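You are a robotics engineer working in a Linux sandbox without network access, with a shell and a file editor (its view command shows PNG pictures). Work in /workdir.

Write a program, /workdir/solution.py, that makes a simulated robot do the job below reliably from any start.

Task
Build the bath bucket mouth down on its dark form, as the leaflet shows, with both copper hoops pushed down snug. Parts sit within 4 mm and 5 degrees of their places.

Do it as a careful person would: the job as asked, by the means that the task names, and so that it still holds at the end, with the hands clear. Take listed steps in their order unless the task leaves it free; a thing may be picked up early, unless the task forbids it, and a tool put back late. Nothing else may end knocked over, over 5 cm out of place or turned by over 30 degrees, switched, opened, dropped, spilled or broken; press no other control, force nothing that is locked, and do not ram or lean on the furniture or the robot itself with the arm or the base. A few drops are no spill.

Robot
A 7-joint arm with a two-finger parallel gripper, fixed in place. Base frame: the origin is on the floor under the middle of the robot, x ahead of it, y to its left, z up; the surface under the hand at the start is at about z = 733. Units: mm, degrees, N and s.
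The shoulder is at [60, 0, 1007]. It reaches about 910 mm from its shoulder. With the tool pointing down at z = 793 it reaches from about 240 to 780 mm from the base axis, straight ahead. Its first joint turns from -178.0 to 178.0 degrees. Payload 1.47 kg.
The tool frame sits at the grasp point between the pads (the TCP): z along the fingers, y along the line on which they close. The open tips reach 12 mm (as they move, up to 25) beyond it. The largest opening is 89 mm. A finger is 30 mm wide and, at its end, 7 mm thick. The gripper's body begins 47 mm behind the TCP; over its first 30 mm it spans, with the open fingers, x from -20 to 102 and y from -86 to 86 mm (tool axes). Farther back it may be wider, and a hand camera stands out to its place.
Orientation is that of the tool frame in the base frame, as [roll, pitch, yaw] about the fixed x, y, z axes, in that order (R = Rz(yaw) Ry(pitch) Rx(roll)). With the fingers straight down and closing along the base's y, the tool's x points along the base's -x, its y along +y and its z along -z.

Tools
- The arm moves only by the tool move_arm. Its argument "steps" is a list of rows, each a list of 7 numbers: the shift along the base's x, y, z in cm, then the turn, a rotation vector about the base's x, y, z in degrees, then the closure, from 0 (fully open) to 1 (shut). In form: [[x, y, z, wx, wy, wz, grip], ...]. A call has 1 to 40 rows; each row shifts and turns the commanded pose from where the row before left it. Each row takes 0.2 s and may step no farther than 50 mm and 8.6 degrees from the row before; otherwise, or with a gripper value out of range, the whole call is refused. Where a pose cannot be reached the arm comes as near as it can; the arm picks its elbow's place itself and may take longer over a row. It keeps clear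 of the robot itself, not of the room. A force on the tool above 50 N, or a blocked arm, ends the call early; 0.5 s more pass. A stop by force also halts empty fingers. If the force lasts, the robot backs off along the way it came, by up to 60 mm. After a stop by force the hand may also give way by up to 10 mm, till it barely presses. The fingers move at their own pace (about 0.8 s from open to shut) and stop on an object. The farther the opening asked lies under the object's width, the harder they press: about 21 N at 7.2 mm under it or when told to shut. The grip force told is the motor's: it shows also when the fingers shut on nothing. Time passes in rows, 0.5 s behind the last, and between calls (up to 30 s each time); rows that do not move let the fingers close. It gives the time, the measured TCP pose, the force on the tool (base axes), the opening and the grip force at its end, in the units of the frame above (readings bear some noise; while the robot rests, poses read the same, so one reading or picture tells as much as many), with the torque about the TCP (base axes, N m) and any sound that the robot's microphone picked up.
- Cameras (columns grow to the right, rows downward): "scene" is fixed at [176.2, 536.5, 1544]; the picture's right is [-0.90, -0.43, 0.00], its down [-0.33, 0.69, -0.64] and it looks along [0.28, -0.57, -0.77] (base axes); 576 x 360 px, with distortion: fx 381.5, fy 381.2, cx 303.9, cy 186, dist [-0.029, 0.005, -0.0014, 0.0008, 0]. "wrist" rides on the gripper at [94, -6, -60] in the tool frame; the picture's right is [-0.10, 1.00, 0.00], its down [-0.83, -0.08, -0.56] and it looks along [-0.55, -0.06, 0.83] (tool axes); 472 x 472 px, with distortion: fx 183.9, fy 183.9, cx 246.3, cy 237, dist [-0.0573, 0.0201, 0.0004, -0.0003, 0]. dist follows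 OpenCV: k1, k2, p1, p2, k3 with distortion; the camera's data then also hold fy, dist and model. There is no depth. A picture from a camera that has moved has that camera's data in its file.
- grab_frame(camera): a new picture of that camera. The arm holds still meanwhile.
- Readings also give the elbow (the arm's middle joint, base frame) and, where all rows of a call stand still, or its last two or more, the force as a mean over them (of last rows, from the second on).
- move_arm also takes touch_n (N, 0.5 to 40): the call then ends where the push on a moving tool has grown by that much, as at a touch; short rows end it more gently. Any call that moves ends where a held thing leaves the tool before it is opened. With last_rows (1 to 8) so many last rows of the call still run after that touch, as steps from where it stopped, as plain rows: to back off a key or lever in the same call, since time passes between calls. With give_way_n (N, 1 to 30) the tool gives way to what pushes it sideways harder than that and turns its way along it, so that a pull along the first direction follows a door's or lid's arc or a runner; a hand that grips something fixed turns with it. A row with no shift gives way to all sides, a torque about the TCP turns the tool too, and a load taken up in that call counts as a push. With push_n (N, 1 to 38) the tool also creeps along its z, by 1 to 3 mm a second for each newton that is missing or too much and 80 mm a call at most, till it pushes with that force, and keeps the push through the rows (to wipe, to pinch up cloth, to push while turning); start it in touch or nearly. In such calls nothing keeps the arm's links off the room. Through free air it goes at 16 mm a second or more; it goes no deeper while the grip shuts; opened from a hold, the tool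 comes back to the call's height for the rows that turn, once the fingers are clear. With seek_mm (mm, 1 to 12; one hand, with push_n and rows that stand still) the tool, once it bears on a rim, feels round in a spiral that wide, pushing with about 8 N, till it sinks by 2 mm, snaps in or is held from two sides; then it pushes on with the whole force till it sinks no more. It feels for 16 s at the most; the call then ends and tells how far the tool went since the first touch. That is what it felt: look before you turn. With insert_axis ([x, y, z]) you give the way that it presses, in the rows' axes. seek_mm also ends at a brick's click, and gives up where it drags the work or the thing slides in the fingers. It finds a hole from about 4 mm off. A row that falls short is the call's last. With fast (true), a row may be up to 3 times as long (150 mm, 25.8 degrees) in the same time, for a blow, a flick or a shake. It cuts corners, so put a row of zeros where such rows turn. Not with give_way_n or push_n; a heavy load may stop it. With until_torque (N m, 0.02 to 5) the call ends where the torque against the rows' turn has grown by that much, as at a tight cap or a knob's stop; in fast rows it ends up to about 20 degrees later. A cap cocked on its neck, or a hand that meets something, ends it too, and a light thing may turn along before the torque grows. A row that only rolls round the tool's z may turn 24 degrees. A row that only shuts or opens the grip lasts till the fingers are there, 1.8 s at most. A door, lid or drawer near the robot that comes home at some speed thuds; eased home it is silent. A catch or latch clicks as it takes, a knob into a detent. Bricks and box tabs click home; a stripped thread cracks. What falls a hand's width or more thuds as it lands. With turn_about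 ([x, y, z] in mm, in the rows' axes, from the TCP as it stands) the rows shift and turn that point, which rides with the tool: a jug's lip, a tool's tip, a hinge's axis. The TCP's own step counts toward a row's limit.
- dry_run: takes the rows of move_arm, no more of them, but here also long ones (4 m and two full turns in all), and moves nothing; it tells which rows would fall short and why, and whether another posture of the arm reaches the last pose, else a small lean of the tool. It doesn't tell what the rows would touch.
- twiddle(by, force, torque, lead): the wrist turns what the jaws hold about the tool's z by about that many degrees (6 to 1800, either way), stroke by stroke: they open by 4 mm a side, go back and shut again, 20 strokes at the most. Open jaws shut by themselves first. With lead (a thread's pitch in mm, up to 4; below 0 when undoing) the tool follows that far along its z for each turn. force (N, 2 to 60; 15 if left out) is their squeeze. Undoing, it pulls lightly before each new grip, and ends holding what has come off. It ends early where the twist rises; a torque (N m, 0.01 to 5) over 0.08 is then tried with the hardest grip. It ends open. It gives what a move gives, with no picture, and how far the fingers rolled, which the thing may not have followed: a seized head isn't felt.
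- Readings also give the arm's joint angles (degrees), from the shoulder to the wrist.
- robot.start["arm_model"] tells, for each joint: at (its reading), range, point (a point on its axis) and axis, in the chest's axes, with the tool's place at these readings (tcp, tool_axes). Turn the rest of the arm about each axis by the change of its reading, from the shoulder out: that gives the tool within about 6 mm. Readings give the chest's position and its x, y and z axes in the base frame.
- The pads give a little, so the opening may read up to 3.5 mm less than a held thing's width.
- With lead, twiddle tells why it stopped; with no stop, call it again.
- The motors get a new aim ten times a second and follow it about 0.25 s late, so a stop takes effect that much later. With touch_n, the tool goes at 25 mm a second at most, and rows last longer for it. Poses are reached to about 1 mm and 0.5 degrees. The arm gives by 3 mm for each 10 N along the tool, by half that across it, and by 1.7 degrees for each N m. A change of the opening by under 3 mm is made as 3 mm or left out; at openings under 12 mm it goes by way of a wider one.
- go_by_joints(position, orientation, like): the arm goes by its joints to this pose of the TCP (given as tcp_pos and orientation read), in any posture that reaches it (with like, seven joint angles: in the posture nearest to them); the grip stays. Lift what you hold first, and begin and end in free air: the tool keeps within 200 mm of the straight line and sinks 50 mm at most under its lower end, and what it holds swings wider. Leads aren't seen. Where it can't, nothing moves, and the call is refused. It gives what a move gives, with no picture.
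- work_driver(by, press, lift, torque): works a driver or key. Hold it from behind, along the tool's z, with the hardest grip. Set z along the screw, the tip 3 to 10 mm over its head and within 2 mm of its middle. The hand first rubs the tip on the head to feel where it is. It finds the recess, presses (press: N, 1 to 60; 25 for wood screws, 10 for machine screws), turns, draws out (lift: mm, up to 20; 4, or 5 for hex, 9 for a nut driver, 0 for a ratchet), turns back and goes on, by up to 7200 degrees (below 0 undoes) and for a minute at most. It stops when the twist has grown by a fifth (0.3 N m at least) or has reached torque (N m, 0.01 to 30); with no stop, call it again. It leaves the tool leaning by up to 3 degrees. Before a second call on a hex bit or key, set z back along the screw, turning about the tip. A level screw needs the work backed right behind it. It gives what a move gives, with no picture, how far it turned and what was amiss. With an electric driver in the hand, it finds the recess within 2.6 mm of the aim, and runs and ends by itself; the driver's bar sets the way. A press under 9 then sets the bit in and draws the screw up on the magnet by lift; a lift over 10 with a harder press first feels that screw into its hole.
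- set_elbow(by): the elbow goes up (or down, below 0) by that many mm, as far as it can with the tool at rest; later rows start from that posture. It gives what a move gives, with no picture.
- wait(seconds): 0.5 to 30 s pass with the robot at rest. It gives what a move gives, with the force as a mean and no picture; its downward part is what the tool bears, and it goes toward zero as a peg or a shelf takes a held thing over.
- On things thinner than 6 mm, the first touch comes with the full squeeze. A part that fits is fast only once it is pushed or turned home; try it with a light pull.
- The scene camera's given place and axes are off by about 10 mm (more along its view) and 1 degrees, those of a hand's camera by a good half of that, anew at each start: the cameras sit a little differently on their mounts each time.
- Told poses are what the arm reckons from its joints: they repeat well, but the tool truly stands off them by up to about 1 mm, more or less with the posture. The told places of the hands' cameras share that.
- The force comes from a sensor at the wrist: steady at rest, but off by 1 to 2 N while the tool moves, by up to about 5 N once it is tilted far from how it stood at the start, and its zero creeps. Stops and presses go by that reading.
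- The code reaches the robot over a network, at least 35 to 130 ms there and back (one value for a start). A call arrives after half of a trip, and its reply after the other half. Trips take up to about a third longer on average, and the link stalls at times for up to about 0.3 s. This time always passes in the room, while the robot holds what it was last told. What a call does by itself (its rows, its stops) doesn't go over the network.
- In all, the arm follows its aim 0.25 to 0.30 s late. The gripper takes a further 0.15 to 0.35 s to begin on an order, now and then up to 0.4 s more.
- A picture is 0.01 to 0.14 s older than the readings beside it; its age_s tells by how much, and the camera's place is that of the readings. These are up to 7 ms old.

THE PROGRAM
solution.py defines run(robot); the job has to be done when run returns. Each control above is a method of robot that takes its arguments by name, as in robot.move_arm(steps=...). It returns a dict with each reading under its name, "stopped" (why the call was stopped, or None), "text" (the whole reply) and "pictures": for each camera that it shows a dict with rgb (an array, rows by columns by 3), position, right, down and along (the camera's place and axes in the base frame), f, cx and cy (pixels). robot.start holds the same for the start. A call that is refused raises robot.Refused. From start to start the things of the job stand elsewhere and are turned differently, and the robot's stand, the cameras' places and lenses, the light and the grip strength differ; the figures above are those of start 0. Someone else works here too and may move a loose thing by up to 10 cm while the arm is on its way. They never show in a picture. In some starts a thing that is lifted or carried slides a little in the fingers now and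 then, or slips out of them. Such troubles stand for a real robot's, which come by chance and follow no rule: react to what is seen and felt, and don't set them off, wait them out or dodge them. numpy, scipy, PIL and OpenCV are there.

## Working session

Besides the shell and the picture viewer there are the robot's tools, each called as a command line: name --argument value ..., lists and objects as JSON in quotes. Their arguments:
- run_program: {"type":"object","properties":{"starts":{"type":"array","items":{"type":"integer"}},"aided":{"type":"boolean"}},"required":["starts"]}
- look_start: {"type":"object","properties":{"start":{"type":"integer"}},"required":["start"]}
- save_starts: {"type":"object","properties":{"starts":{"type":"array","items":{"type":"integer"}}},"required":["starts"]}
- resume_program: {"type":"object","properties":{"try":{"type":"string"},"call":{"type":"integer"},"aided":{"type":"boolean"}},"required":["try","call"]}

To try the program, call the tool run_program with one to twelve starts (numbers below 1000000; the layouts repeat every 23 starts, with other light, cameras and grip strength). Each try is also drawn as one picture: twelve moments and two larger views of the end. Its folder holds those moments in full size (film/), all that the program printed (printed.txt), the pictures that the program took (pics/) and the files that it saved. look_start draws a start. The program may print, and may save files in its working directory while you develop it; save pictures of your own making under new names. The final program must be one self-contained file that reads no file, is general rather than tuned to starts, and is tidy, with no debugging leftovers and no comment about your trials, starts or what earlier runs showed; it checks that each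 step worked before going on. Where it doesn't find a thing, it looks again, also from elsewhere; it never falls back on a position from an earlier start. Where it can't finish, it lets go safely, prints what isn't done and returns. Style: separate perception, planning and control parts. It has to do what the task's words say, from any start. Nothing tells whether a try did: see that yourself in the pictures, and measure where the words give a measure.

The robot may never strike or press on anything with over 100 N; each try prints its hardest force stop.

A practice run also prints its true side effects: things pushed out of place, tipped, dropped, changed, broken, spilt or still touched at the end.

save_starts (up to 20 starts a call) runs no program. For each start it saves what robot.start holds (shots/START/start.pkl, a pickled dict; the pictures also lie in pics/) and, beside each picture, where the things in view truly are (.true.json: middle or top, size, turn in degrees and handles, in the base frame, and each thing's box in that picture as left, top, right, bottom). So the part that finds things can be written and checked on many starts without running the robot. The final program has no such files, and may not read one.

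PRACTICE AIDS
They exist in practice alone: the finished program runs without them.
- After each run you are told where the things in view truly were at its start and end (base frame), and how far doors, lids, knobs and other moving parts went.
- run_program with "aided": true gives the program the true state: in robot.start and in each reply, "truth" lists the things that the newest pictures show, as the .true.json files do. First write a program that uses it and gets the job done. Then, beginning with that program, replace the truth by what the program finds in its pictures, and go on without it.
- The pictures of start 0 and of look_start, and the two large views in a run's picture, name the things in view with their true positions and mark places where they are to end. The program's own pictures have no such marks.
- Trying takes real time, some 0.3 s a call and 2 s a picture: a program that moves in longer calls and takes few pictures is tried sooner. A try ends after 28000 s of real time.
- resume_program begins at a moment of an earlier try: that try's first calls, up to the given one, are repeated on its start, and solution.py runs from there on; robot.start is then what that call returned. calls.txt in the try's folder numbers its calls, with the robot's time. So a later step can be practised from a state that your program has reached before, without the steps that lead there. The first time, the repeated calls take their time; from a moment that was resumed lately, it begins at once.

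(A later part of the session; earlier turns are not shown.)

run_program --starts '[23,25,27,29,30,32,33,34]'

```text
start 23: the program ran to its end; ended at 1485 s after 938 calls; force stops 0; side effects: none; picture: runs/035_start23/film.png
truly, at the start (base frame, mm): bucket bottom middle [377.0, 135.0, 817.0], turned 178.0 degrees; bucket stave middle [445.0, 8.0, 746.0], turned -2.0 degrees; bucket stave middle [534.0, 67.0, 790.0], turned 87.0 degrees; bucket stave middle [634.0, 211.0, 738.0], turned 129.0 degrees; bucket stave middle [529.0, 134.0, 765.0], turned -173.0 degrees; bucket stave middle [647.0, 189.0, 746.0], turned -42.0 degrees; bucket stave middle [445.0, 275.0, 744.0], turned -66.0 degrees; bucket stave middle [519.0, -290.0, 790.0], turned -92.0 degrees; bucket stave middle [441.0, -317.0, 746.0], turned 171.0 degrees; bucket stave middle [516.0, -365.0, 790.0], turned -92.0 degrees; bucket stave middle [515.0, -403.0, 790.0], turned -92.0 degrees; bucket stave middle [513.0, -440.0, 790.0], turned -92.0 degrees; bucket stave middle [511.0, -478.0, 790.0], turned -92.0 degrees; large copper hoop middle [360.0, 122.0, 749.0], turned 155.0 degrees; small copper hoop middle [296.0, -471.0, 747.0], turned -144.0 degrees; bucket form middle [423.0, -126.0, 783.0], turned -92.0 degrees
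truly, at the end (base frame, mm): bucket bottom middle [423.0, -127.0, 829.0], turned -2.0 degrees; bucket stave middle [497.0, -87.0, 802.0], turned 28.0 degrees; bucket stave middle [462.0, -201.0, 803.0], turned -62.0 degrees; bucket stave middle [351.0, -82.0, 804.0], turned 148.0 degrees; bucket stave middle [507.0, -130.0, 802.0], turned -2.0 degrees; bucket stave middle [383.0, -52.0, 803.0], turned 118.0 degrees; bucket stave middle [426.0, -42.0, 802.0], turned 88.0 degrees; bucket stave middle [419.0, -211.0, 802.0], turned -92.0 degrees; bucket stave middle [468.0, -55.0, 802.0], turned 58.0 degrees; bucket stave middle [494.0, -171.0, 804.0], turned -32.0 degrees; bucket stave middle [338.0, -123.0, 802.0], turned 178.0 degrees; bucket stave middle [348.0, -166.0, 802.0], turned -152.0 degrees; bucket stave middle [378.0, -198.0, 802.0], turned -122.0 degrees; large copper hoop middle [423.0, -126.0, 780.0], turned 152.0 degrees; small copper hoop middle [422.0, -126.0, 828.0], turned -147.0 degrees; bucket form middle [423.0, -126.0, 783.0], turned -92.0 degrees
missing 0

start 25: the program ran to its end; ended at 890 s after 583 calls; force stops 0; side effects: none; picture: runs/035_start25/film.png
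truly, at the start (base frame, mm): bucket bottom middle [401.0, 212.0, 807.0], turned -176.0 degrees; bucket stave middle [648.0, 263.0, 726.0], turned 149.0 degrees; bucket stave middle [569.0, 162.0, 780.0], turned 94.0 degrees; bucket stave middle [566.0, 200.0, 780.0], turned 94.0 degrees; bucket stave middle [563.0, 239.0, 780.0], turned 94.0 degrees; bucket stave middle [560.0, 277.0, 780.0], turned 94.0 degrees; bucket stave middle [513.0, 342.0, 745.0], turned 150.0 degrees; bucket stave middle [466.0, -241.0, 734.0], turned 65.0 degrees; bucket stave middle [370.0, -234.0, 734.0], turned -66.0 degrees; bucket stave middle [604.0, -281.0, 780.0], turned -86.0 degrees; bucket stave middle [607.0, -319.0, 780.0], turned -86.0 degrees; bucket stave middle [610.0, -358.0, 780.0], turned -86.0 degrees; bucket stave middle [613.0, -396.0, 780.0], turned -86.0 degrees; large copper hoop middle [401.0, 212.0, 737.0], turned 94.0 degrees; small copper hoop middle [406.0, -403.0, 737.0], turned 136.0 degrees
truly, at the end (base frame, mm): bucket bottom middle [480.0, -48.0, 820.0], turned 154.0 degrees; bucket stave middle [648.0, 263.0, 726.0], turned 149.0 degrees; bucket stave middle [569.0, 162.0, 780.0], turned 94.0 degrees; bucket stave middle [566.0, 200.0, 780.0], turned 94.0 degrees; bucket stave middle [563.0, 239.0, 780.0], turned 94.0 degrees; bucket stave middle [561.0, 277.0, 780.0], turned 94.0 degrees; bucket stave middle [513.0, 342.0, 745.0], turned 150.0 degrees; bucket stave middle [466.0, -241.0, 734.0], turned 65.0 degrees; bucket stave middle [370.0, -234.0, 734.0], turned -66.0 degrees; bucket stave middle [605.0, -280.0, 780.0], turned -86.0 degrees; bucket stave middle [408.0, -99.0, 791.0], turned -145.0 degrees; bucket stave middle [611.0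, -357.0, 780.0], turned -86.0 degrees; bucket stave middle [392.0, -56.0, 791.0], turned -174.0 degrees; large copper hoop middle [401.0, 212.0, 737.0], turned 94.0 degrees; small copper hoop middle [406.0, -403.0, 737.0], turned 136.0 degrees; blue pyjama top middle [691.0, 528.0, 756.0], its own corners (two of the hem, then the upper outer ends) [[702.0, 449.0, 726.0], [688.0, 521.0, 726.0], [786.0, 585.0, 726.0], [619.0, 467.0, 726.0]], the middle of its top edge [708.0, 614.0, 730.0], 21% lying open
Trouble: there is no free way to a pose.
Trouble: there is no free way to a pose.
Trouble: there is no free way to a pose.
Trouble: there is no free way to a pose.
Trouble: there is no free way to a pose.
Trouble: there is no free way to a pose.
missing 12

start 27: the program ran to its end; ended at 1599 s after 1020 calls; force stops 0; side effects: none; picture: runs/035_start27/film.png
truly, at the start (base frame, mm): bucket bottom middle [171.0, 562.0, 814.0], turned -141.0 degrees; bucket stave middle [367.0, 587.0, 785.0], turned 128.0 degrees; bucket stave middle [342.0, 618.0, 785.0], turned 129.0 degrees; bucket stave middle [317.0, 649.0, 785.0], turned 129.0 degrees; bucket stave middle [292.0, 679.0, 785.0], turned 129.0 degrees; bucket stave middle [337.0, 791.0, 730.0], turned -146.0 degrees; bucket stave middle [107.0, 764.0, 730.0], turned -12.0 degrees; bucket stave middle [580.0, 326.0, 785.0], turned -51.0 degrees; bucket stave middle [605.0, 295.0, 785.0], turned -51.0 degrees; bucket stave middle [622.0, 258.0, 785.0], turned -50.0 degrees; bucket stave middle [645.0, 226.0, 785.0], turned -51.0 degrees; bucket stave middle [680.0, 203.0, 785.0], turned -51.0 degrees; bucket stave middle [705.0, 172.0, 785.0], turned -51.0 degrees; large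 copper hoop middle [193.0, 567.0, 741.0], turned 102.0 degrees; small copper hoop middle [532.0, 118.0, 741.0], turned 171.0 degrees; bucket form middle [389.0, 387.0, 778.0], turned -51.0 degrees
truly, at the end (base frame, mm): bucket bottom middle [389.0, 388.0, 827.0], turned -111.0 degrees; bucket stave middle [477.0, 402.0, 797.0], turned 9.0 degrees; bucket stave middle [458.0, 444.0, 797.0], turned 39.0 degrees; bucket stave middle [333.0, 457.0, 799.0], turned 129.0 degrees; bucket stave middle [375.0, 475.0, 798.0], turned 99.0 degrees; bucket stave middle [306.0, 419.0, 799.0], turned 159.0 degrees; bucket stave middle [301.0, 373.0, 798.0], turned -171.0 degrees; bucket stave middle [421.0, 471.0, 797.0], turned 69.0 degrees; bucket stave middle [445.0, 318.0, 798.0], turned -51.0 degrees; bucket stave middle [472.0, 356.0, 797.0], turned -21.0 degrees; bucket stave middle [403.0, 300.0, 798.0], turned -81.0 degrees; bucket stave middle [320.0, 331.0, 798.0], turned -141.0 degrees; bucket stave middle [357.0, 304.0, 798.0], turned -111.0 degrees; large copper hoop middle [389.0, 388.0, 774.0], turned 143.0 degrees; small copper hoop middle [389.0, 387.0, 826.0], turned -149.0 degrees; bucket form middle [389.0, 388.0, 778.0], turned -51.0 degrees
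Trouble: a part is not where it was.
Trouble: a move was stopped: the held thing left the tool; the commanded pose is now the measured one.
missing 0

start 29: the program ran to its end; ended at 1578 s after 900 calls; force stops 0; side effects: none; picture: runs/035_start29/film.png
truly, at the start (base frame, mm): bucket bottom middle [440.0, 164.0, 817.0], turned 174.0 degrees; bucket stave middle [671.0, 186.0, 738.0], turned 62.0 degrees; bucket stave middle [578.0, 89.0, 790.0], turned 85.0 degrees; bucket stave middle [595.0, 125.0, 790.0], turned 84.0 degrees; bucket stave middle [599.0, 162.0, 790.0], turned 84.0 degrees; bucket stave middle [603.0, 199.0, 790.0], turned 84.0 degrees; bucket stave middle [470.0, 302.0, 742.0], turned -77.0 degrees; bucket stave middle [556.0, -265.0, 790.0], turned -96.0 degrees; bucket stave middle [552.0, -302.0, 790.0], turned -96.0 degrees; bucket stave middle [463.0, -293.0, 753.0], turned -49.0 degrees; bucket stave middle [544.0, -376.0, 790.0], turned -96.0 degrees; bucket stave middle [540.0, -413.0, 790.0], turned -96.0 degrees; bucket stave middle [486.0, -245.0, 747.0], turned 151.0 degrees; large copper hoop middle [440.0, 164.0, 749.0], turned 84.0 degrees; small copper hoop middle [371.0, -390.0, 749.0], turned 76.0 degrees; bucket form middle [470.0, -97.0, 783.0], turned -96.0 degrees
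truly, at the end (base frame, mm): bucket bottom middle [470.0, -97.0, 829.0], turned 145.0 degrees; bucket stave middle [402.0, -48.0, 802.0], turned 144.0 degrees; bucket stave middle [537.0, -146.0, 801.0], turned -36.0 degrees; bucket stave middle [546.0, -63.0, 801.0], turned 24.0 degrees; bucket stave middle [504.0, -173.0, 801.0], turned -66.0 degrees; bucket stave middle [421.0, -164.0, 802.0], turned -126.0 degrees; bucket stave middle [478.0, -14.0, 801.0], turned 84.0 degrees; bucket stave middle [553.0, -105.0, 801.0], turned -6.0 degrees; bucket stave middle [461.0, -180.0, 802.0], turned -96.0 degrees; bucket stave middle [518.0, -29.0, 803.0], turned 54.0 degrees; bucket stave middle [393.0, -131.0, 802.0], turned -156.0 degrees; bucket stave middle [386.0, -88.0, 802.0], turned 174.0 degrees; bucket stave middle [435.0, -20.0, 801.0], turned 114.0 degrees; large copper hoop middle [470.0, -97.0, 779.0], turned 57.0 degrees; small copper hoop middle [469.0, -97.0, 827.0], turned 70.0 degrees; bucket form middle [470.0, -97.0, 783.0], turned -96.0 degrees
Trouble: a move was stopped: stopped in row 4: the held thing left the tool; the commanded pose is now the measured one.
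missing 0

start 30: the program ran to its end; ended at 2325 s after 1546 calls; force stops 0; side effects: none; picture: runs/035_start30/film.png
truly, at the start (base frame, mm): bucket bottom middle [104.0, 534.0, 815.0], turned -130.0 degrees; bucket stave middle [241.0, 732.0, 740.0], turned -73.0 degrees; bucket stave middle [253.0, 617.0, 789.0], turned 140.0 degrees; bucket stave middle [224.0, 642.0, 789.0], turned 140.0 degrees; bucket stave middle [189.0, 773.0, 740.0], turned -72.0 degrees; bucket stave middle [167.0, 690.0, 789.0], turned 140.0 degrees; bucket stave middle [52.0, 718.0, 736.0], turned -97.0 degrees; bucket stave middle [520.0, 417.0, 788.0], turned 75.0 degrees; bucket stave middle [555.0, 364.0, 789.0], turned -40.0 degrees; bucket stave middle [584.0, 340.0, 789.0], turned -40.0 degrees; bucket stave middle [622.0, 327.0, 789.0], turned -40.0 degrees; bucket stave middle [642.0, 291.0, 789.0], turned -40.0 degrees; bucket stave middle [418.0, 244.0, 744.0], turned 60.0 degrees; large copper hoop middle [104.0, 534.0, 747.0], turned 140.0 degrees; small copper hoop middle [541.0, 138.0, 747.0], turned 121.0 degrees; bucket form middle [338.0, 411.0, 781.0], turned -40.0 degrees
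truly, at the end (base frame, mm): bucket bottom middle [338.0, 412.0, 828.0], turned -100.0 degrees; bucket stave middle [274.0, 466.0, 800.0], turned 140.0 degrees; bucket stave middle [367.0, 332.0, 800.0], turned -70.0 degrees; bucket stave middle [421.0, 397.0, 802.0], turned -10.0 degrees; bucket stave middle [255.0, 426.0, 800.0], turned 170.0 degrees; bucket stave middle [323.0, 329.0, 801.0], turned -100.0 degrees; bucket stave middle [259.0, 383.0, 801.0], turned -160.0 degrees; bucket stave middle [392.0, 476.0, 800.0], turned 50.0 degrees; bucket stave middle [353.0, 495.0, 800.0], turned 80.0 degrees; bucket stave middle [417.0, 441.0, 800.0], turned 20.0 degrees; bucket stave middle [403.0, 357.0, 800.0], turned -40.0 degrees; bucket stave middle [284.0, 347.0, 801.0], turned -130.0 degrees; bucket stave middle [309.0, 491.0, 800.0], turned 110.0 degrees; large copper hoop middle [338.0, 412.0, 777.0], turned -171.0 degrees; small copper hoop middle [338.0, 411.0, 826.0], turned 170.0 degrees; bucket form middle [338.0, 412.0, 781.0], turned -40.0 degrees
Trouble: a part is not where it was.
Trouble: a stave's foot did not go into its groove.
Trouble: the fingers hold something other than was meant.
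Trouble: the fingers met something on their way in.
Trouble: a part is not where it was.
Trouble: there is no free way to a pose.
Trouble: there is no free way to a pose.
missing 0

start 32: the program ran to its end; ended at 1450 s after 995 calls; force stops 0; side effects: none; picture: runs/035_start32/film.png
truly, at the start (base frame, mm): bucket bottom middle [367.0, 171.0, 817.0], turned -176.0 degrees; bucket stave middle [593.0, 219.0, 739.0], turned 53.0 degrees; bucket stave middle [529.0, 122.0, 791.0], turned 94.0 degrees; bucket stave middle [527.0, 159.0, 791.0], turned 94.0 degrees; bucket stave middle [524.0, 196.0, 791.0], turned 94.0 degrees; bucket stave middle [521.0, 233.0, 791.0], turned 94.0 degrees; bucket stave middle [409.0, 328.0, 743.0], turned -111.0 degrees; bucket stave middle [468.0, -243.0, 747.0], turned 4.0 degrees; bucket stave middle [557.0, -267.0, 791.0], turned -86.0 degrees; bucket stave middle [560.0, -304.0, 791.0], turned -86.0 degrees; bucket stave middle [563.0, -341.0, 791.0], turned -86.0 degrees; bucket stave middle [565.0, -378.0, 791.0], turned -86.0 degrees; bucket stave middle [568.0, -415.0, 791.0], turned -86.0 degrees; large copper hoop middle [367.0, 171.0, 750.0], turned 94.0 degrees; small copper hoop middle [384.0, -398.0, 750.0], turned 28.0 degrees; bucket form middle [441.0, -80.0, 784.0], turned -86.0 degrees
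truly, at the end (base frame, mm): bucket bottom middle [442.0, -80.0, 830.0], turned -176.0 degrees; bucket stave middle [366.0, -44.0, 803.0], turned 154.0 degrees; bucket stave middle [358.0, -86.0, 803.0], turned -176.0 degrees; bucket stave middle [373.0, -127.0, 803.0], turned -146.0 degrees; bucket stave middle [516.0, -117.0, 802.0], turned -26.0 degrees; bucket stave middle [405.0, -155.0, 803.0], turned -116.0 degrees; bucket stave middle [395.0, -11.0, 803.0], turned 124.0 degrees; bucket stave middle [435.0, 3.0, 803.0], turned 94.0 degrees; bucket stave middle [478.0, -5.0, 802.0], turned 64.0 degrees; bucket stave middle [488.0, -149.0, 802.0], turned -56.0 degrees; bucket stave middle [525.0, -74.0, 802.0], turned 4.0 degrees; bucket stave middle [511.0, -33.0, 802.0], turned 34.0 degrees; bucket stave middle [448.0, -163.0, 802.0], turned -86.0 degrees; large copper hoop middle [441.0, -80.0, 781.0], turned 96.0 degrees; small copper hoop middle [441.0, -80.0, 828.0], turned 33.0 degrees; bucket form middle [441.0, -80.0, 784.0], turned -86.0 degrees
Trouble: there is no free way to a pose.
Trouble: there is no free way to a pose.
missing 0

start 33: the program ran to its end; ended at 1874 s after 1242 calls; force stops 0; side effects: none; picture: runs/035_start33/film.png
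truly, at the start (base frame, mm): bucket bottom middle [188.0, 544.0, 820.0], turned -142.0 degrees; bucket stave middle [384.0, 566.0, 792.0], turned 128.0 degrees; bucket stave middle [360.0, 598.0, 792.0], turned 128.0 degrees; bucket stave middle [335.0, 629.0, 792.0], turned 128.0 degrees; bucket stave middle [393.0, 644.0, 743.0], turned 60.0 degrees; bucket stave middle [389.0, 727.0, 737.0], turned 156.0 degrees; bucket stave middle [261.0, 722.0, 792.0], turned 128.0 degrees; bucket stave middle [593.0, 304.0, 792.0], turned -52.0 degrees; bucket stave middle [618.0, 273.0, 792.0], turned -52.0 degrees; bucket stave middle [642.0, 242.0, 792.0], turned -52.0 degrees; bucket stave middle [667.0, 211.0, 792.0], turned -52.0 degrees; bucket stave middle [691.0, 180.0, 792.0], turned -52.0 degrees; bucket stave middle [716.0, 149.0, 792.0], turned -52.0 degrees; large copper hoop middle [188.0, 544.0, 748.0], turned 128.0 degrees; small copper hoop middle [523.0, 112.0, 748.0], turned -153.0 degrees; bucket form middle [404.0, 368.0, 784.0], turned -52.0 degrees
truly, at the end (base frame, mm): bucket bottom middle [404.0, 368.0, 833.0], turned -112.0 degrees; bucket stave middle [349.0, 437.0, 804.0], turned 128.0 degrees; bucket stave middle [473.0, 423.0, 804.0], turned 38.0 degrees; bucket stave middle [417.0, 280.0, 804.0], turned -82.0 degrees; bucket stave middle [316.0, 354.0, 807.0], turned -172.0 degrees; bucket stave middle [321.0, 400.0, 805.0], turned 158.0 degrees; bucket stave middle [371.0, 285.0, 805.0], turned -112.0 degrees; bucket stave middle [391.0, 455.0, 804.0], turned 98.0 degrees; bucket stave middle [436.0, 450.0, 804.0], turned 68.0 degrees; bucket stave middle [486.0, 336.0, 807.0], turned -22.0 degrees; bucket stave middle [491.0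, 381.0, 804.0], turned 8.0 degrees; bucket stave middle [459.0, 298.0, 804.0], turned -52.0 degrees; bucket stave middle [334.0, 312.0, 805.0], turned -142.0 degrees; large copper hoop middle [404.0, 368.0, 782.0], turned 166.0 degrees; small copper hoop middle [404.0, 367.0, 832.0], turned -114.0 degrees; bucket form middle [404.0, 368.0, 784.0], turned -51.0 degrees
Trouble: the fingers met something on their way in.
Trouble: the arm fell short of a pose.
missing 0

start 34: the program ran to its end; ended at 1423 s after 903 calls; force stops 0; side effects: none; picture: runs/035_start34/film.png
truly, at the start (base frame, mm): bucket bottom middle [398.0, 329.0, 824.0], turned -179.0 degrees; bucket stave middle [664.0, 405.0, 740.0], turned -177.0 degrees; bucket stave middle [568.0, 268.0, 795.0], turned 91.0 degrees; bucket stave middle [361.0, 238.0, 749.0], turned 157.0 degrees; bucket stave middle [700.0, 328.0, 740.0], turned -170.0 degrees; bucket stave middle [452.0, 200.0, 755.0], turned 97.0 degrees; bucket stave middle [564.0, 427.0, 795.0], turned 91.0 degrees; bucket stave middle [577.0, -109.0, 795.0], turned -89.0 degrees; bucket stave middle [578.0, -148.0, 795.0], turned -89.0 degrees; bucket stave middle [579.0, -188.0, 795.0], turned -89.0 degrees; bucket stave middle [580.0, -228.0, 795.0], turned -89.0 degrees; bucket stave middle [581.0, -267.0, 795.0], turned -89.0 degrees; bucket stave middle [582.0, -307.0, 795.0], turned -89.0 degrees; large copper hoop middle [401.0, -247.0, 751.0], turned 74.0 degrees; small copper hoop middle [389.0, 379.0, 751.0], turned -90.0 degrees; bucket form middle [464.0, 57.0, 787.0], turned -89.0 degrees
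truly, at the end (base frame, mm): bucket bottom middle [464.0, 57.0, 837.0], turned 31.0 degrees; bucket stave middle [386.0, 100.0, 808.0], turned 151.0 degrees; bucket stave middle [540.0, 104.0, 807.0], turned 31.0 degrees; bucket stave middle [462.0, 146.0, 808.0], turned 91.0 degrees; bucket stave middle [418.0, 133.0, 808.0], turned 121.0 degrees; bucket stave middle [507.0, 136.0, 808.0], turned 61.0 degrees; bucket stave middle [511.0, -19.0, 807.0], turned -59.0 degrees; bucket stave middle [388.0, 10.0, 808.0], turned -149.0 degrees; bucket stave middle [375.0, 55.0, 808.0], turned -179.0 degrees; bucket stave middle [467.0, -32.0, 807.0], turned -89.0 degrees; bucket stave middle [553.0, 60.0, 808.0], turned 1.0 degrees; bucket stave middle [542.0, 15.0, 807.0], turned -29.0 degrees; bucket stave middle [422.0, -21.0, 808.0], turned -119.0 degrees; large copper hoop middle [464.0, 57.0, 784.0], turned 76.0 degrees; small copper hoop middle [464.0, 57.0, 835.0], turned -89.0 degrees; bucket form middle [464.0, 57.0, 787.0], turned -89.0 degrees
Trouble: the part is not between the fingers.
Trouble: a move was stopped: stopped in row 3: the held thing left the tool; the commanded pose is now the measured one.
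missing 0
```

```bash
cd /workdir; for s in 23 27 29 30 32 33 34; do echo "== $s"; grep -E "band|review" runs/035_start$s/trace.txt | tail -11 | awk '{$1="";$2=""; print}' | sed 's/band//; s/review//' | tr '\n' '|' | tr -s ' '; echo; done; sed -n '/STEP the large/,$p' runs/035_start33/trace.txt | grep touch | cut -c1-70
```

```text
== 23
 0.27 h -2.5 [-0.5 -0.5]| 6 [] 14 0.55 r -0.19 t -0.42 max [0.4 1.5 1.8]| 0.27 h -1.5 [-1.5 -2. ]| 0.27 h -2.5 [-0.5 -0.5]| 6 [] 14 0.57 r -0.26 t -0.5 max [0.5 2.6 1.8]| 0.27 h -2.5 [-0.5 -0.5]| 0.27 h -2.5 [-0. -0.5]| 6 [] 13 0.56 r -0.22 t -0.63 max [0.5 2.6 1.4]| 0.27 h -2.5 [-0.5 -0.5]| 0.27 h -2.5 [-0. -0.5]| 6 [] 15 0.57 r -0.23 t -0.26 max [0.6 1.4 1.4]|
== 27
 6 [] 12 0.45 r -0.17 t 0.08 max [0.5 0.9 2.7]| 0.18 h -2.5 [-0.5 2.5]| 6 [] 13 0.48 r -0.17 t -0.12 max [0.6 1.9 1.3]| 0.18 h -2.5 [-0. 1.5]| 6 [] 13 0.47 r -0.17 t 0.18 max [0.4 0.9 1. ]| 0.18 h 0.5 [-1.5 -4. ]| 0.18 h -2.5 [-0. 1.5]| 6 [] 14 0.48 r -0.17 t -0.06 max [0.3 1.5 1. ]| 0.18 h -2.0 [ 0. -1.]| 0.18 h -2.5 [-0. 1.]| 6 [] 14 0.51 r -0.16 t -0.21 max [0.4 0.7 1.1]|
== 29
 6 [] 13 0.51 r -0.35 t 0.32 max [0.6 0.9 0.3]| 0.25 h -2.0 [ 0. -1.]| 6 [] 12 0.51 r -0.31 t -0.63 max [0.7 3.4 0.6]| 0.25 h -2.0 [ 0. -0.5]| 6 [] 14 0.51 r -0.27 t -0.27 max [0.5 1. 1.7]| 0.27 h -0.5 [ 2. -4.]| 0.25 h -2.0 [ 0. -0.5]| 6 [] 14 0.52 r -0.31 t -0.24 max [0.5 0.7 1.6]| 0.26 h -2.0 [ 0.5 -1.5]| 0.25 h -2.0 [0. 0.]| 6 [] 14 0.51 r -0.33 t -0.4 max [0.6 0.8 1.5]|
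== 30
 6 [] 13 0.44 r -0.26 t 0.13 max [0.7 1.1 0.2]| 0.2 h -3.0 [0. 0.]| 6 [] 12 0.47 r -0.24 t -0.3 max [0.6 4. 0.4]| 0.2 h -2.5 [0. 0.]| 6 [] 14 0.45 r -0.22 t -0.01 max [0.5 0.6 1.6]| 0.2 h -0.5 [ 2. -3.5]| 0.2 h -2.5 [0. 0.]| 6 [] 14 0.45 r -0.3 t -0.06 max [0.5 0.5 1.7]| 0.2 h -2.5 [-0. -0.5]| 0.2 h -2.5 [0. 0.]| 6 [] 14 0.47 r -0.3 t -0.16 max [0.5 0.4 1.7]|
== 32
 6 [] 13 0.64 r 0.21 t 0.64 max [0.7 1.6 0.4]| 0.22 h -2.5 [ 0. -0.5]| 6 [] 13 0.6 r -0.28 t 0.54 max [0.6 1.2 0.4]| 0.22 h -2.0 [0. 0.]| 6 [] 13 0.62 r -0.18 t -0.1 max [0.4 0.5 0.4]| 0.22 h -2.0 [-0.5 -3.5]| 0.22 h -2.0 [0. 0.]| 6 [] 14 0.6 r -0.25 t -0.17 max [0.4 0.5 0.5]| 0.21 h -2.5 [-0.5 -1.5]| 0.22 h -2.0 [0. 0.]| 6 [] 14 0.62 r -0.26 t -0.23 max [0.6 0.5 0.8]|
== 33
 6 [] 12 0.42 r -0.38 t -0.27 max [1.6 2.8 2.7]| 0.21 h -1.5 [0. 0.]| 6 [] 13 0.41 r -0.34 t -0.08 max [0.7 0.8 2.6]| 0.21 h -1.5 [0. 0.]| 6 [] 14 0.44 r -0.31 t -0.13 max [0.6 1.4 2.5]| 0.23 h -1.0 [ 0.5 -4. ]| 0.21 h -1.5 [0. 0.]| 6 [] 14 0.43 r -0.3 t -0.05 max [0.5 1.1 2.6]| 0.23 h -2.0 [ 1. -1.5]| 0.21 h -1.5 [0. 0.]| 6 [] 14 0.42 r -0.37 t -0.31 max [0.8 2.7 2.6]|
== 34
 0.24 h -2.0 [-1. -0.5]| 6 [] 13 0.59 r -0.33 t -0.14 max [0.7 1.8 0.7]| 0.23 h -0.5 [ 0.5 -4. ]| 0.24 h -2.5 [-1. -0.5]| 6 [] 14 0.59 r -0.43 t -0.21 max [0.7 1.6 0.5]| 0.22 h -3.0 [-0.5 -1. ]| 0.24 h -2.5 [-0.5 0. ]| 6 [] 13 0.59 r -0.52 t -0.39 max [0.7 3. 1. ]| 0.22 h -2.5 [-0.5 -1. ]| 0.24 h -2.0 [-0.5 -0.5]| 6 [] 15 0.56 r -0.5 t -0.32 max [0.7 1.5 1.3]|
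 818  1230   touch 5 144.03 [-1.5 -0.7  0.2] stopped in row 9: the for
 893  1340   touch 3 2.39 [-0.4  0.5 -0.1] stopped in row 11: the forc
 894  1343   touch 25 4.42 [-0.4  1.   5.8] 
 903  1356   touch 3 2.47 [-0.6  0.3  0. ] stopped in row 12: the forc
 904  1359   touch 25 3.85 [-1.6 -1.4  4.9] 
 913  1374   touch 3 2.3 [-0.8  0.7 -0.2] stopped in row 12: the force
 914  1376   touch 25 3.39 [-2.9  0.   5.2] 
 922  1391   touch 3 3.14 [-0.9  0.7  0.2] stopped in row 10: the forc
 923  1393   touch 25 3.33 [-3.   0.7  4.6] 
 953  1441   touch 6 1.37 [-2.  -0.9 -3.7] 
 954  1442   touch 10 2.68 [-3.9 -2.   0.3] 
 981  1484   touch 8 1.23 [-0.8  1.  -0.2] 
 984  1488   touch 10 1.46 [ 1.  -0.4 -2. ] 
 985  1489   touch 6 1.41 [ 1.7  2.6 -4.7] 
 986  1490   touch 10 2.72 [1.8 1.5 0.8] 
1016  1534   touch 10 1.52 [-1.1  1.1 -2.2] 
1017  1536   touch 6 1.69 [-2.4 -1.5 -3.2] 
1018  1536   touch 10 2.9 [-2.9 -1.7 -0.1] 
1048  1581   touch 10 1.32 [ 0.1  1.9 -4.5] 
1049  1582   touch 6 1.75 [ 0.5  5.2 -5. ] 
1050  1583   touch 10 2.63 [-0.4  3.7  2.4] 
1080  1629   touch 10 1.42 [-1.3  2.8 -4. ] 
1081  1630   touch 6 1.74 [-3.9 -0.3 -4.6] 
1082  1631   touch 10 4.47 [-5.1 -1.4  1.9] 
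1112  1676   touch 10 1.41 [-0.5  1.5 -2.2] 
1113  1677   touch 6 1.09 [ 0.3  1.2 -4.1] 
1114  1678   touch 10 4.63 [-0.4 -1.2  4.4] 
1147  1728   touch 10 1.28 [-0.7  1.2 -1.3] 
1191  1792   touch 3 2.2 [-1.   1.   0.7] stopped in row 12: the force
1192  1795   touch 25 4.69 [-1.4 -0.1  7. ] 
1201  1808   touch 3 1.34 [-0.9  1.   1.6] 
1202  1810   touch 25 4.14 [-3.   0.   7.4] 
1211  1824   touch 3 3.12 [-1.1  0.8  0.7] stopped in row 10: the forc
1220  1840   touch 3 4.59 [-0.9  0.9  0.6] stopped in row 9: the force
```

```bash
cd /workdir && ls && wc src/*.py && cat build.sh dev.py && ls runs | tail -20
```

```text
__pycache__
build.sh
c.py
dev.py
e1.py
e2.py
e3.py
e4.py
e5.py
e6.py
ed.py
lib.py
m1.py
m2.py
m3.py
mont.py
old
p.py
pics
runs
shots
solution.py
src
start0
t.py
t2.py
t3.py
t4.py
truth.py
v
x1.py
x2.py
   107    389   2946 src/00_base.py
   125    634   5224 src/10_shapes.py
   100    667   5031 src/20_kit.py
   190   1196  10027 src/30_view.py
    76    511   4008 src/31_board.py
    78    501   4092 src/32_lines.py
   392   2786  22346 src/33_parts.py
   202   1212  10277 src/40_space.py
   112    779   5448 src/41_grips.py
   256   1798  14855 src/42_plans.py
    87    317   3575 src/50_arm.py
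   128    648   6157 src/60_scout.py
   170    767   7711 src/61_handler.py
   208    915   9305 src/62_builder.py
  2231  13120 111002 total
#!/bin/bash
# build.sh [extra files]: src + extras -> solution.py
cd /workdir; cat src/*.py "$@" > solution.py; python3 -m py_compile solution.py && wc -l solution.py
import pickle,os,traceback,time,glob
np.set_printoptions(precision=1,suppress=True,linewidth=200)
RES='032'; REV=[]; LOG=[]; FULL={}; CALLS=[0]; NOW=[0]
def say(*a):
    with open('trace.txt','a') as f: print(f'{CALLS[0]:4d} {NOW[0]:5.0f}',*[round(float(x),2) if isinstance(x,(float,np.floating)) else x for x in a],file=f)
def look(self,name=''):
    picture = self.robot.grab_frame(camera="wrist")["pictures"]["wrist"]
    LOG.append(dict(name=name,call=CALLS[0],cam='wrist',pic={k:v for k,v in picture.items() if k!='rgb'},pose=self.pose.copy(),gap=self.gap))
    return View(picture, self.pose, self.mount, self.pose, self.gap)
Arm.look=look
def eul(T): return Rotation.from_matrix(T[:3,:3]).as_euler('xyz',degrees=True)
def delta(A,B): D=inverse(A)@B; return f'{D[:3,3]} {eul(D)}'
class Counted:
    def __init__(s,r): s.r=r; s.start=r.start; s.Refused=r.Refused
    def __getattr__(s,n):
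        def f(**k):
            CALLS[0]+=1; FULL[CALLS[0]]=[n,k]; o=getattr(s.r,n)(**k); NOW[0]=o.get('time_s',NOW[0]); FULL[CALLS[0]].append({a:b for a,b in o.items() if a!='pictures'})
            if o.get('stopped') and 'touch_n' not in k: say('STOP',o['stopped'],o['force'])
            if o.get('sound') or 'thud' in o.get('text',''): say('SOUND',o.get('sound'))
            return o
        return f
def keep(w,name):
    b=w.bench; k=b.kit; kinds={k.stave:0,k.bottom:1,k.hoops[0]:2,k.hoops[1]:3}
    st=getattr(w,'st',None) or {k:w.arm.robot.start[k] for k in ('arm_model','chest position','chest axes')}
    pickle.dump(dict(s=k.scale,B=b.board,m=w.arm.mount,st=st,opening=w.arm.opening,loose=[(kinds[t.shape],t.pose) for t in b.loose],built={n:t.pose for n,t in b.built.items()},
      obst=[t and (t.shape.corners,t.pose) for t in (b.leaflet,b.basket)],call=CALLS[0],joints=w.arm.joints),open(name,'wb'))
def unkeep(f):
    d=pickle.load(open(f,'rb')); k=Kit(d['s']); b=Bench(k,d['B']); sh=[k.stave,k.bottom,*k.hoops]
    b.loose=[Thing(sh[i],p) for i,p in d['loose']]; b.built={n:Thing(b.places[n].shape,p) for n,p in dict(d['built']).items()}
    b.leaflet,b.basket=[o and Thing(loft(*np.split(o[0],2),7),o[1]) for o in d['obst']]
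    return d,b,Planner(d['st'],d['m'][:3,3])
def resume(robot):
    q=np.array(robot.start['joint angles']) if 'joint angles' in robot.start else None; r=robot.r.wait(seconds=0.5)
    fs=sorted(glob.glob(f'/workdir/runs/{RES}*/s_*.pkl'))[::-1]
    f=min(fs,key=lambda f:np.abs(pickle.load(open(f,'rb'))['joints']-r['joint angles']).max().round(1))
    d,b,pl=unkeep(f); w=Builder.__new__(Builder); w.st=d['st']; CALLS[0]=d['call']+1; print('resumed',f[14:])
    a=w.arm=Arm.__new__(Arm); a.robot=robot; a.note(r); a.mount=d['m']; a.opening=d['opening']
    w.planner=pl; w.kinematics=pl.kinematics; w.bench=b; w.load=w.job=w.just_seen=None; w.strategy=Strategy(pl,b)
    return w
def spy(cls,name,after=None,before=None):
    g=globals(); old=getattr(cls,name) if cls else g[name]
    def new(*a,**k):
        if before: before(*a,**k)
        r=old(*a,**k)
        if after: after(r,*a,**k)
        return r
    setattr(cls,name,new) if cls else g.__setitem__(name,new)
def where(b,t): P=inverse(b.board)@(t.pose if hasattr(t,'pose') else t); return f'{P[:3,3].round().astype(int)} h{heading(P[:3,2]):.0f} x{P[2,0]:.1f} z{P[2,2]:.1f}'
def spies():
    spy(Builder,'step',before=lambda w,n:(keep(w,f's_{CALLS[0]:04d}.pkl'),say('STEP',n)))
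    spy(Handler,'pick',lambda r,w,m:say(' picked',r,w.arm.gap,m.grasp.grip.width,w.arm.force),lambda w,m:say(' pick',where(w.bench,m.part),f'c{m.grasp.cost:.0f} ->',where(w.bench,m.place)))
    spy(Handler,'push',None,lambda w,m:say(' push',where(w.bench,m.part),'->',where(w.bench,m.track[-1]),f'lean {angle_between(m.way[0][:3,2],-UP):.0f} g{m.opening}'))
    spy(Bench,'find_again',lambda r,b,V,t,*g:say('  seen',EdgeMatch(V,[r],b.others(r),2).score(),delta(t.pose,r.pose),where(b,r)))
    spy(Bench,'survey',lambda r,b,V,*e:say('survey',len(b.built),[where(b,t) for t in b.loose if not b.is_racked(t)],len(b.loose)))
    spy(None,'fit_load',lambda r,v,l:(LOG[-1].update(load=l.pose,radius=l.shape.radius),say('  load',r[1],delta(l.pose,r[0].pose))))
    spy(Arm,'touch',lambda r,a,*p,**k:(a.stopped or r>1) and say('  touch',k['force'],r,a.force,(a.stopped or '')[:30]))
    spy(None,'find_band',lambda r,V,k,B,H:say('  band',r[1],'h %.1f'%((r[0][2,3]-B[2,3])-H[0]-14),eul(inverse(B)@r[0])[:2]))
    spy(Bench,'refit',lambda r,b,V,t,*g:t in b.built.values() and REV.append([r[1],*(inverse(t.pose)@r[0].pose)[:3,3]]))
    def rev(r,b,V):
        R=np.array(REV[::-1] or [[0]*4]); REV.clear(); say('  review',len(V),r,len(b.built),R[:,0].min(),'r',R[1:,1].mean(),'t',R[1:,2].mean(),'max',np.abs(R[:,1:]).max(0))
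    spy(Bench,'review',rev)
    spy(None,'refind_board',lambda r,V,k,B:say('  board',delta(B,r)))
    spy(Trouble,'__init__',None,lambda s,m:say('TROUBLE',m))
def run(robot):
    robot=Counted(robot); spies()
    try:
        if robot.start.get('time_s',1)>0: w=resume(robot)
        else: w=Builder(robot); w.find_bench()
        main(w)
    except Exception as e: print('EXC',repr(e),[(f.name,f.lineno) for f in traceback.extract_tb(e.__traceback__)][-4:])
    finally: pickle.dump(LOG,open('log.pkl','wb')); pickle.dump(FULL,open('full.pkl','wb'))
def main(w):
    w.build(); w.withdraw(); print('missing',len(w.missing()))
028_start8
029_start14
030_start14
031_start14
032_start1
032_start15
032_start2
032_start3
032_start5
032_start8
033_start2
034_start5
035_start23
035_start25
035_start27
035_start29
035_start30
035_start32
035_start33
035_start34
```

```bash
cd /workdir && cat src/62_builder.py
```

```text
# ======================================================================================
# Control: the job
# ======================================================================================

MOST_STEPS = 120
MOST_TROUBLES = 5
PRESS_SIDES = (45, -135, 135, -45)


class Builder(Handler):
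    """Goes through the steps of the leaflet. Each step brings the next part nearer to its place."""

    def loose_part(self, name):
        parts = self.bench.loose_of(self.bench.places[name].shape)
        if not parts:
            raise Trouble(f"{name} is not in sight")
        return parts[0]

    def inspect(self):
        gone = self.bench.review(self.look_at_form())
        if gone:
            raise Trouble(f"{gone[0]} has gone from the bucket")

    def lay_bottom(self, name):
        on_form = self.bench.loose_near(name, 75, 5)
        if on_form:
            self.centre_bottom(name, on_form)
            return
        move = self.strategy.for_bottom(self.loose_part(name))
        if move is None:
            raise Trouble("there is no way to grip the bottom")
        if self.pick(move):
            self.bring_over(move.place, 15 * UP)
            self.arm.touch(self.tool_for(move.place, UP), force=5, step=4)
            self.check_grip()
            self.bench.loose.append(self.release(10))

    def centre_bottom(self, name, bottom):
        """Pushes the bottom by its sides until it lies true on the form."""
        bench, home = self.bench, self.bench.places[name]
        for slack in np.linspace(1.2, 2.2, 10):
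            bottom = bench.find_again(self.look_at_form(), bottom, [home])
            offset = (bottom.centre - home.centre) * (1, 1, 0)
            spin = wrap(heading(bottom.pose[:3, 0]) - heading(home.pose[:3, 0]), 30)
            if max(np.linalg.norm(offset), abs(spin)) < slack:
                bench.build_in(name, bottom)
                return
            outward, point, stroke = self.strategy.nudge(offset, spin)
            start = self.poise(point + (FINGER_WIDTH / 2 + 4) * outward - 2.2 * UP, outward)
            self.arm.move(moved(start, -4 * outward), step=4)
            self.arm.settle(moved(start, stroke - 4 * outward), step=4)
            self.arm.move_by(5 * outward)
        raise Trouble("the bottom could not be centred")

    def stand_stave(self, name):
        bench, seat = self.bench, self.bench.places[name].pose
        astray = bench.loose_near(name, 20, 45)
        if astray and astray.pose[:3, 0] @ seat[:3, 0] > 0.8 and astray.pose[2, 2] > 0:
            self.right_stave(name, astray)
            return
        move = self.strategy.next_for_seat(seat)
        if move is None:
            raise Trouble("no stave that can be gripped is in sight")
        if isinstance(move, Push):
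            self.push(move)
        elif self.pick(move):
            if move.place is seat:
                self.seat_stave(name)
            else:
                self.put_aside(move)

    def seat_stave(self, name):
        """Stands the held stave in the groove, lets it lean on the form, and looks whether it does."""
        bench, kit, seat = self.bench, self.bench.kit, self.bench.places[name]
        foot = shift(0, 0, -kit.stave_length / 2)
        self.insert(seat.pose @ foot @ shift(-0.6, 0, 0) @ turn(0, 1, 0) @ inverse(foot), kit.lip - kit.floor, 6)
        self.release()
        found, score = fit([self.arm.look()], seat, bench.others(), ROUGH, STEADY)
        bench.build_in(name)
        if score < 0.45 or max(map(np.linalg.norm, difference(seat.pose, found.pose))) > 3 or len(bench.built) > STAVES:
            self.inspect()

    def right_stave(self, name, stave):
        """Presses a stave that has risen back into the groove, or slides one that has shifted back to its seat."""
        arm, bench, seat = self.arm, self.bench, self.bench.places[name]
        out, aside, rise = (stave.centre - seat.centre) @ seat.pose[:3, :3]
        if rise > 2 and np.hypot(out, aside) < 2.5 + rise / 10 and bench.corrections[name] % 2:
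            start = self.poise(apply(stave.pose, (bench.kit.stave_length / 2 + 6) * UP), seat.pose[:3, 0])
            arm.touch(moved(start, -(rise + 9) * seat.pose[:3, 2]), force=25)
            arm.move_by(10 * UP)
        else:
            move = self.strategy.along_wall(stave, seat.pose)
            if move is None:
                raise Trouble(f"there is no way to grip {name}")
            self.just_seen = stave
            self.pick(move)
            arm.touch(self.tool_for(seat.pose, max(rise, 0) * UP + move.lift), force=6, step=1)
            arm.touch(moved(arm.pose, -(max(rise, 0) + 2.5) * UP), force=10)
            self.release()
        bench.build_in(name, stave)
        self.inspect()

    def fit_hoop(self, name):
        if self.bench.loose_near(name, 5, 80):
            self.press_hoop(name)
            return
        arm, move = self.arm, self.strategy.for_hoop(self.loose_part(name))
        if move is None:
            raise Trouble(f"there is no way to grip {name}")
        if not self.pick(move):
            return
        self.bring_over(move.place, 45 * UP)
        for height in (25, 13):
            arm.settle(self.tool_for(move.place, height * UP), step=8)
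            self.check_load()
        arm.settle(self.tool_for(move.place, 9 * UP), step=8)
        arm.touch(self.tool_for(move.place), force=4)
        arm.touch(*between(arm.pose, self.tool_for(self.strategy.dipped(move)), 1, 1), force=4)
        self.release()
        self.inspect()

    def press_hoop(self, name):
        """Pushes a hoop that hangs round the wall down at four sides, and looks how it sits then."""
        bench = self.bench
        hoop, count = bench.loose_near(name, 5, 80), bench.corrections[name]
        bench.corrections[name] += 1
        sides = level(self.kinematics.bearing(hoop.centre) + np.array(PRESS_SIDES))
        for outward in sorted(sides, key=lambda side: side @ hoop.pose[:3, 2]):
            self.press_edge(hoop, bench.places[name], outward, (0.5, 1.2, 0)[count % 3])
        self.inspect()
        hoop = bench.loose_near(name, 5, 80)
        if hoop and bench.is_down(name, hoop.pose, min(0.5 + count, 3)):
            bench.build_in(name, hoop)
        elif count > 4:
            raise Trouble(f"{name} does not go down")

    def press_edge(self, hoop, place, outward, play):
        """Runs the fingertips down the wall, this much off it, onto the hoop's edge, and pushes it home."""
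        arm, kit, origin = self.arm, self.bench.kit, self.bench.board[:3, 3]

        def on_wall(height):
            return origin + (kit.outer_radius(height) + FINGER_WIDTH / 2 + play) * outward + height * UP

        edge, home = ((part.centre - origin)[2] + kit.hoop_height / 2 - kit.hoop_radii.mean() * outward @ part.pose[:3, 2]
                      for part in (hoop, place))
        start = on_wall(edge + 6) + 5 * outward
        poised = self.poise(start, outward)
        arm.settle(moved(poised, on_wall(edge + 5) - start), step=3)
        arm.touch(moved(poised, on_wall(edge - 3) - start), force=3, step=0.7)
        if arm.pose[2, 3] - poised[2, 3] + edge + 6 > home - 1.5:
            arm.touch(moved(poised, on_wall(home - 5) - start), force=25, step=1)
        arm.move_by(5 * outward + 8 * UP)

    def missing(self):
        return [name for name in self.bench.places if name not in self.bench.built]

    def take_stock(self):
        """Finds out anew where everything is."""
        bench, views = self.bench, self.look_round()
        bench.set_board(refind_board(views, bench.kit, bench.board))
        near = self.look_at_form()
        earlier, bench.loose = bench.loose, []
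        bench.review(near)
        bench.survey(views + near, earlier)

    def step(self, name):
        kit = self.bench.kit
        steps = {kit.bottom: self.lay_bottom, kit.stave: self.stand_stave}
        steps.get(self.bench.places[name].shape, self.fit_hoop)(name)

    def build(self):
        """Takes step after step, and takes stock whenever one goes wrong."""
        self.strategy = Strategy(self.planner, self.bench)
        troubles, in_doubt = collections.Counter(), False
        for _ in range(MOST_STEPS):
            try:
                if in_doubt:
                    self.let_go()
                    self.take_stock()
                    in_doubt = False
                if not self.missing():
                    return
                self.step(self.missing()[0])
            except Trouble as trouble:
                print(f"Trouble: {trouble}.")
                in_doubt = True
                troubles[len(self.bench.built)] += 1
                if troubles[len(self.bench.built)] > MOST_TROUBLES:
                    return

    def withdraw(self):
        """Lets go, and raises the hand clear of everything."""
        self.let_go()
        self.arm.move(self.planner.raised(self.arm.pose, self.bench.table_height + 230))


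def run(robot):
    builder = Builder(robot)
    try:
        builder.find_bench()
        builder.build()
        builder.withdraw()
    except Trouble as trouble:
        print(f"Gave up: {trouble}.")
    missing = builder.missing() if builder.bench else ["any part"]
    print(f"Not in place: {', '.join(missing)}." if missing else "The bucket is built, and both hoops are snug.")
```

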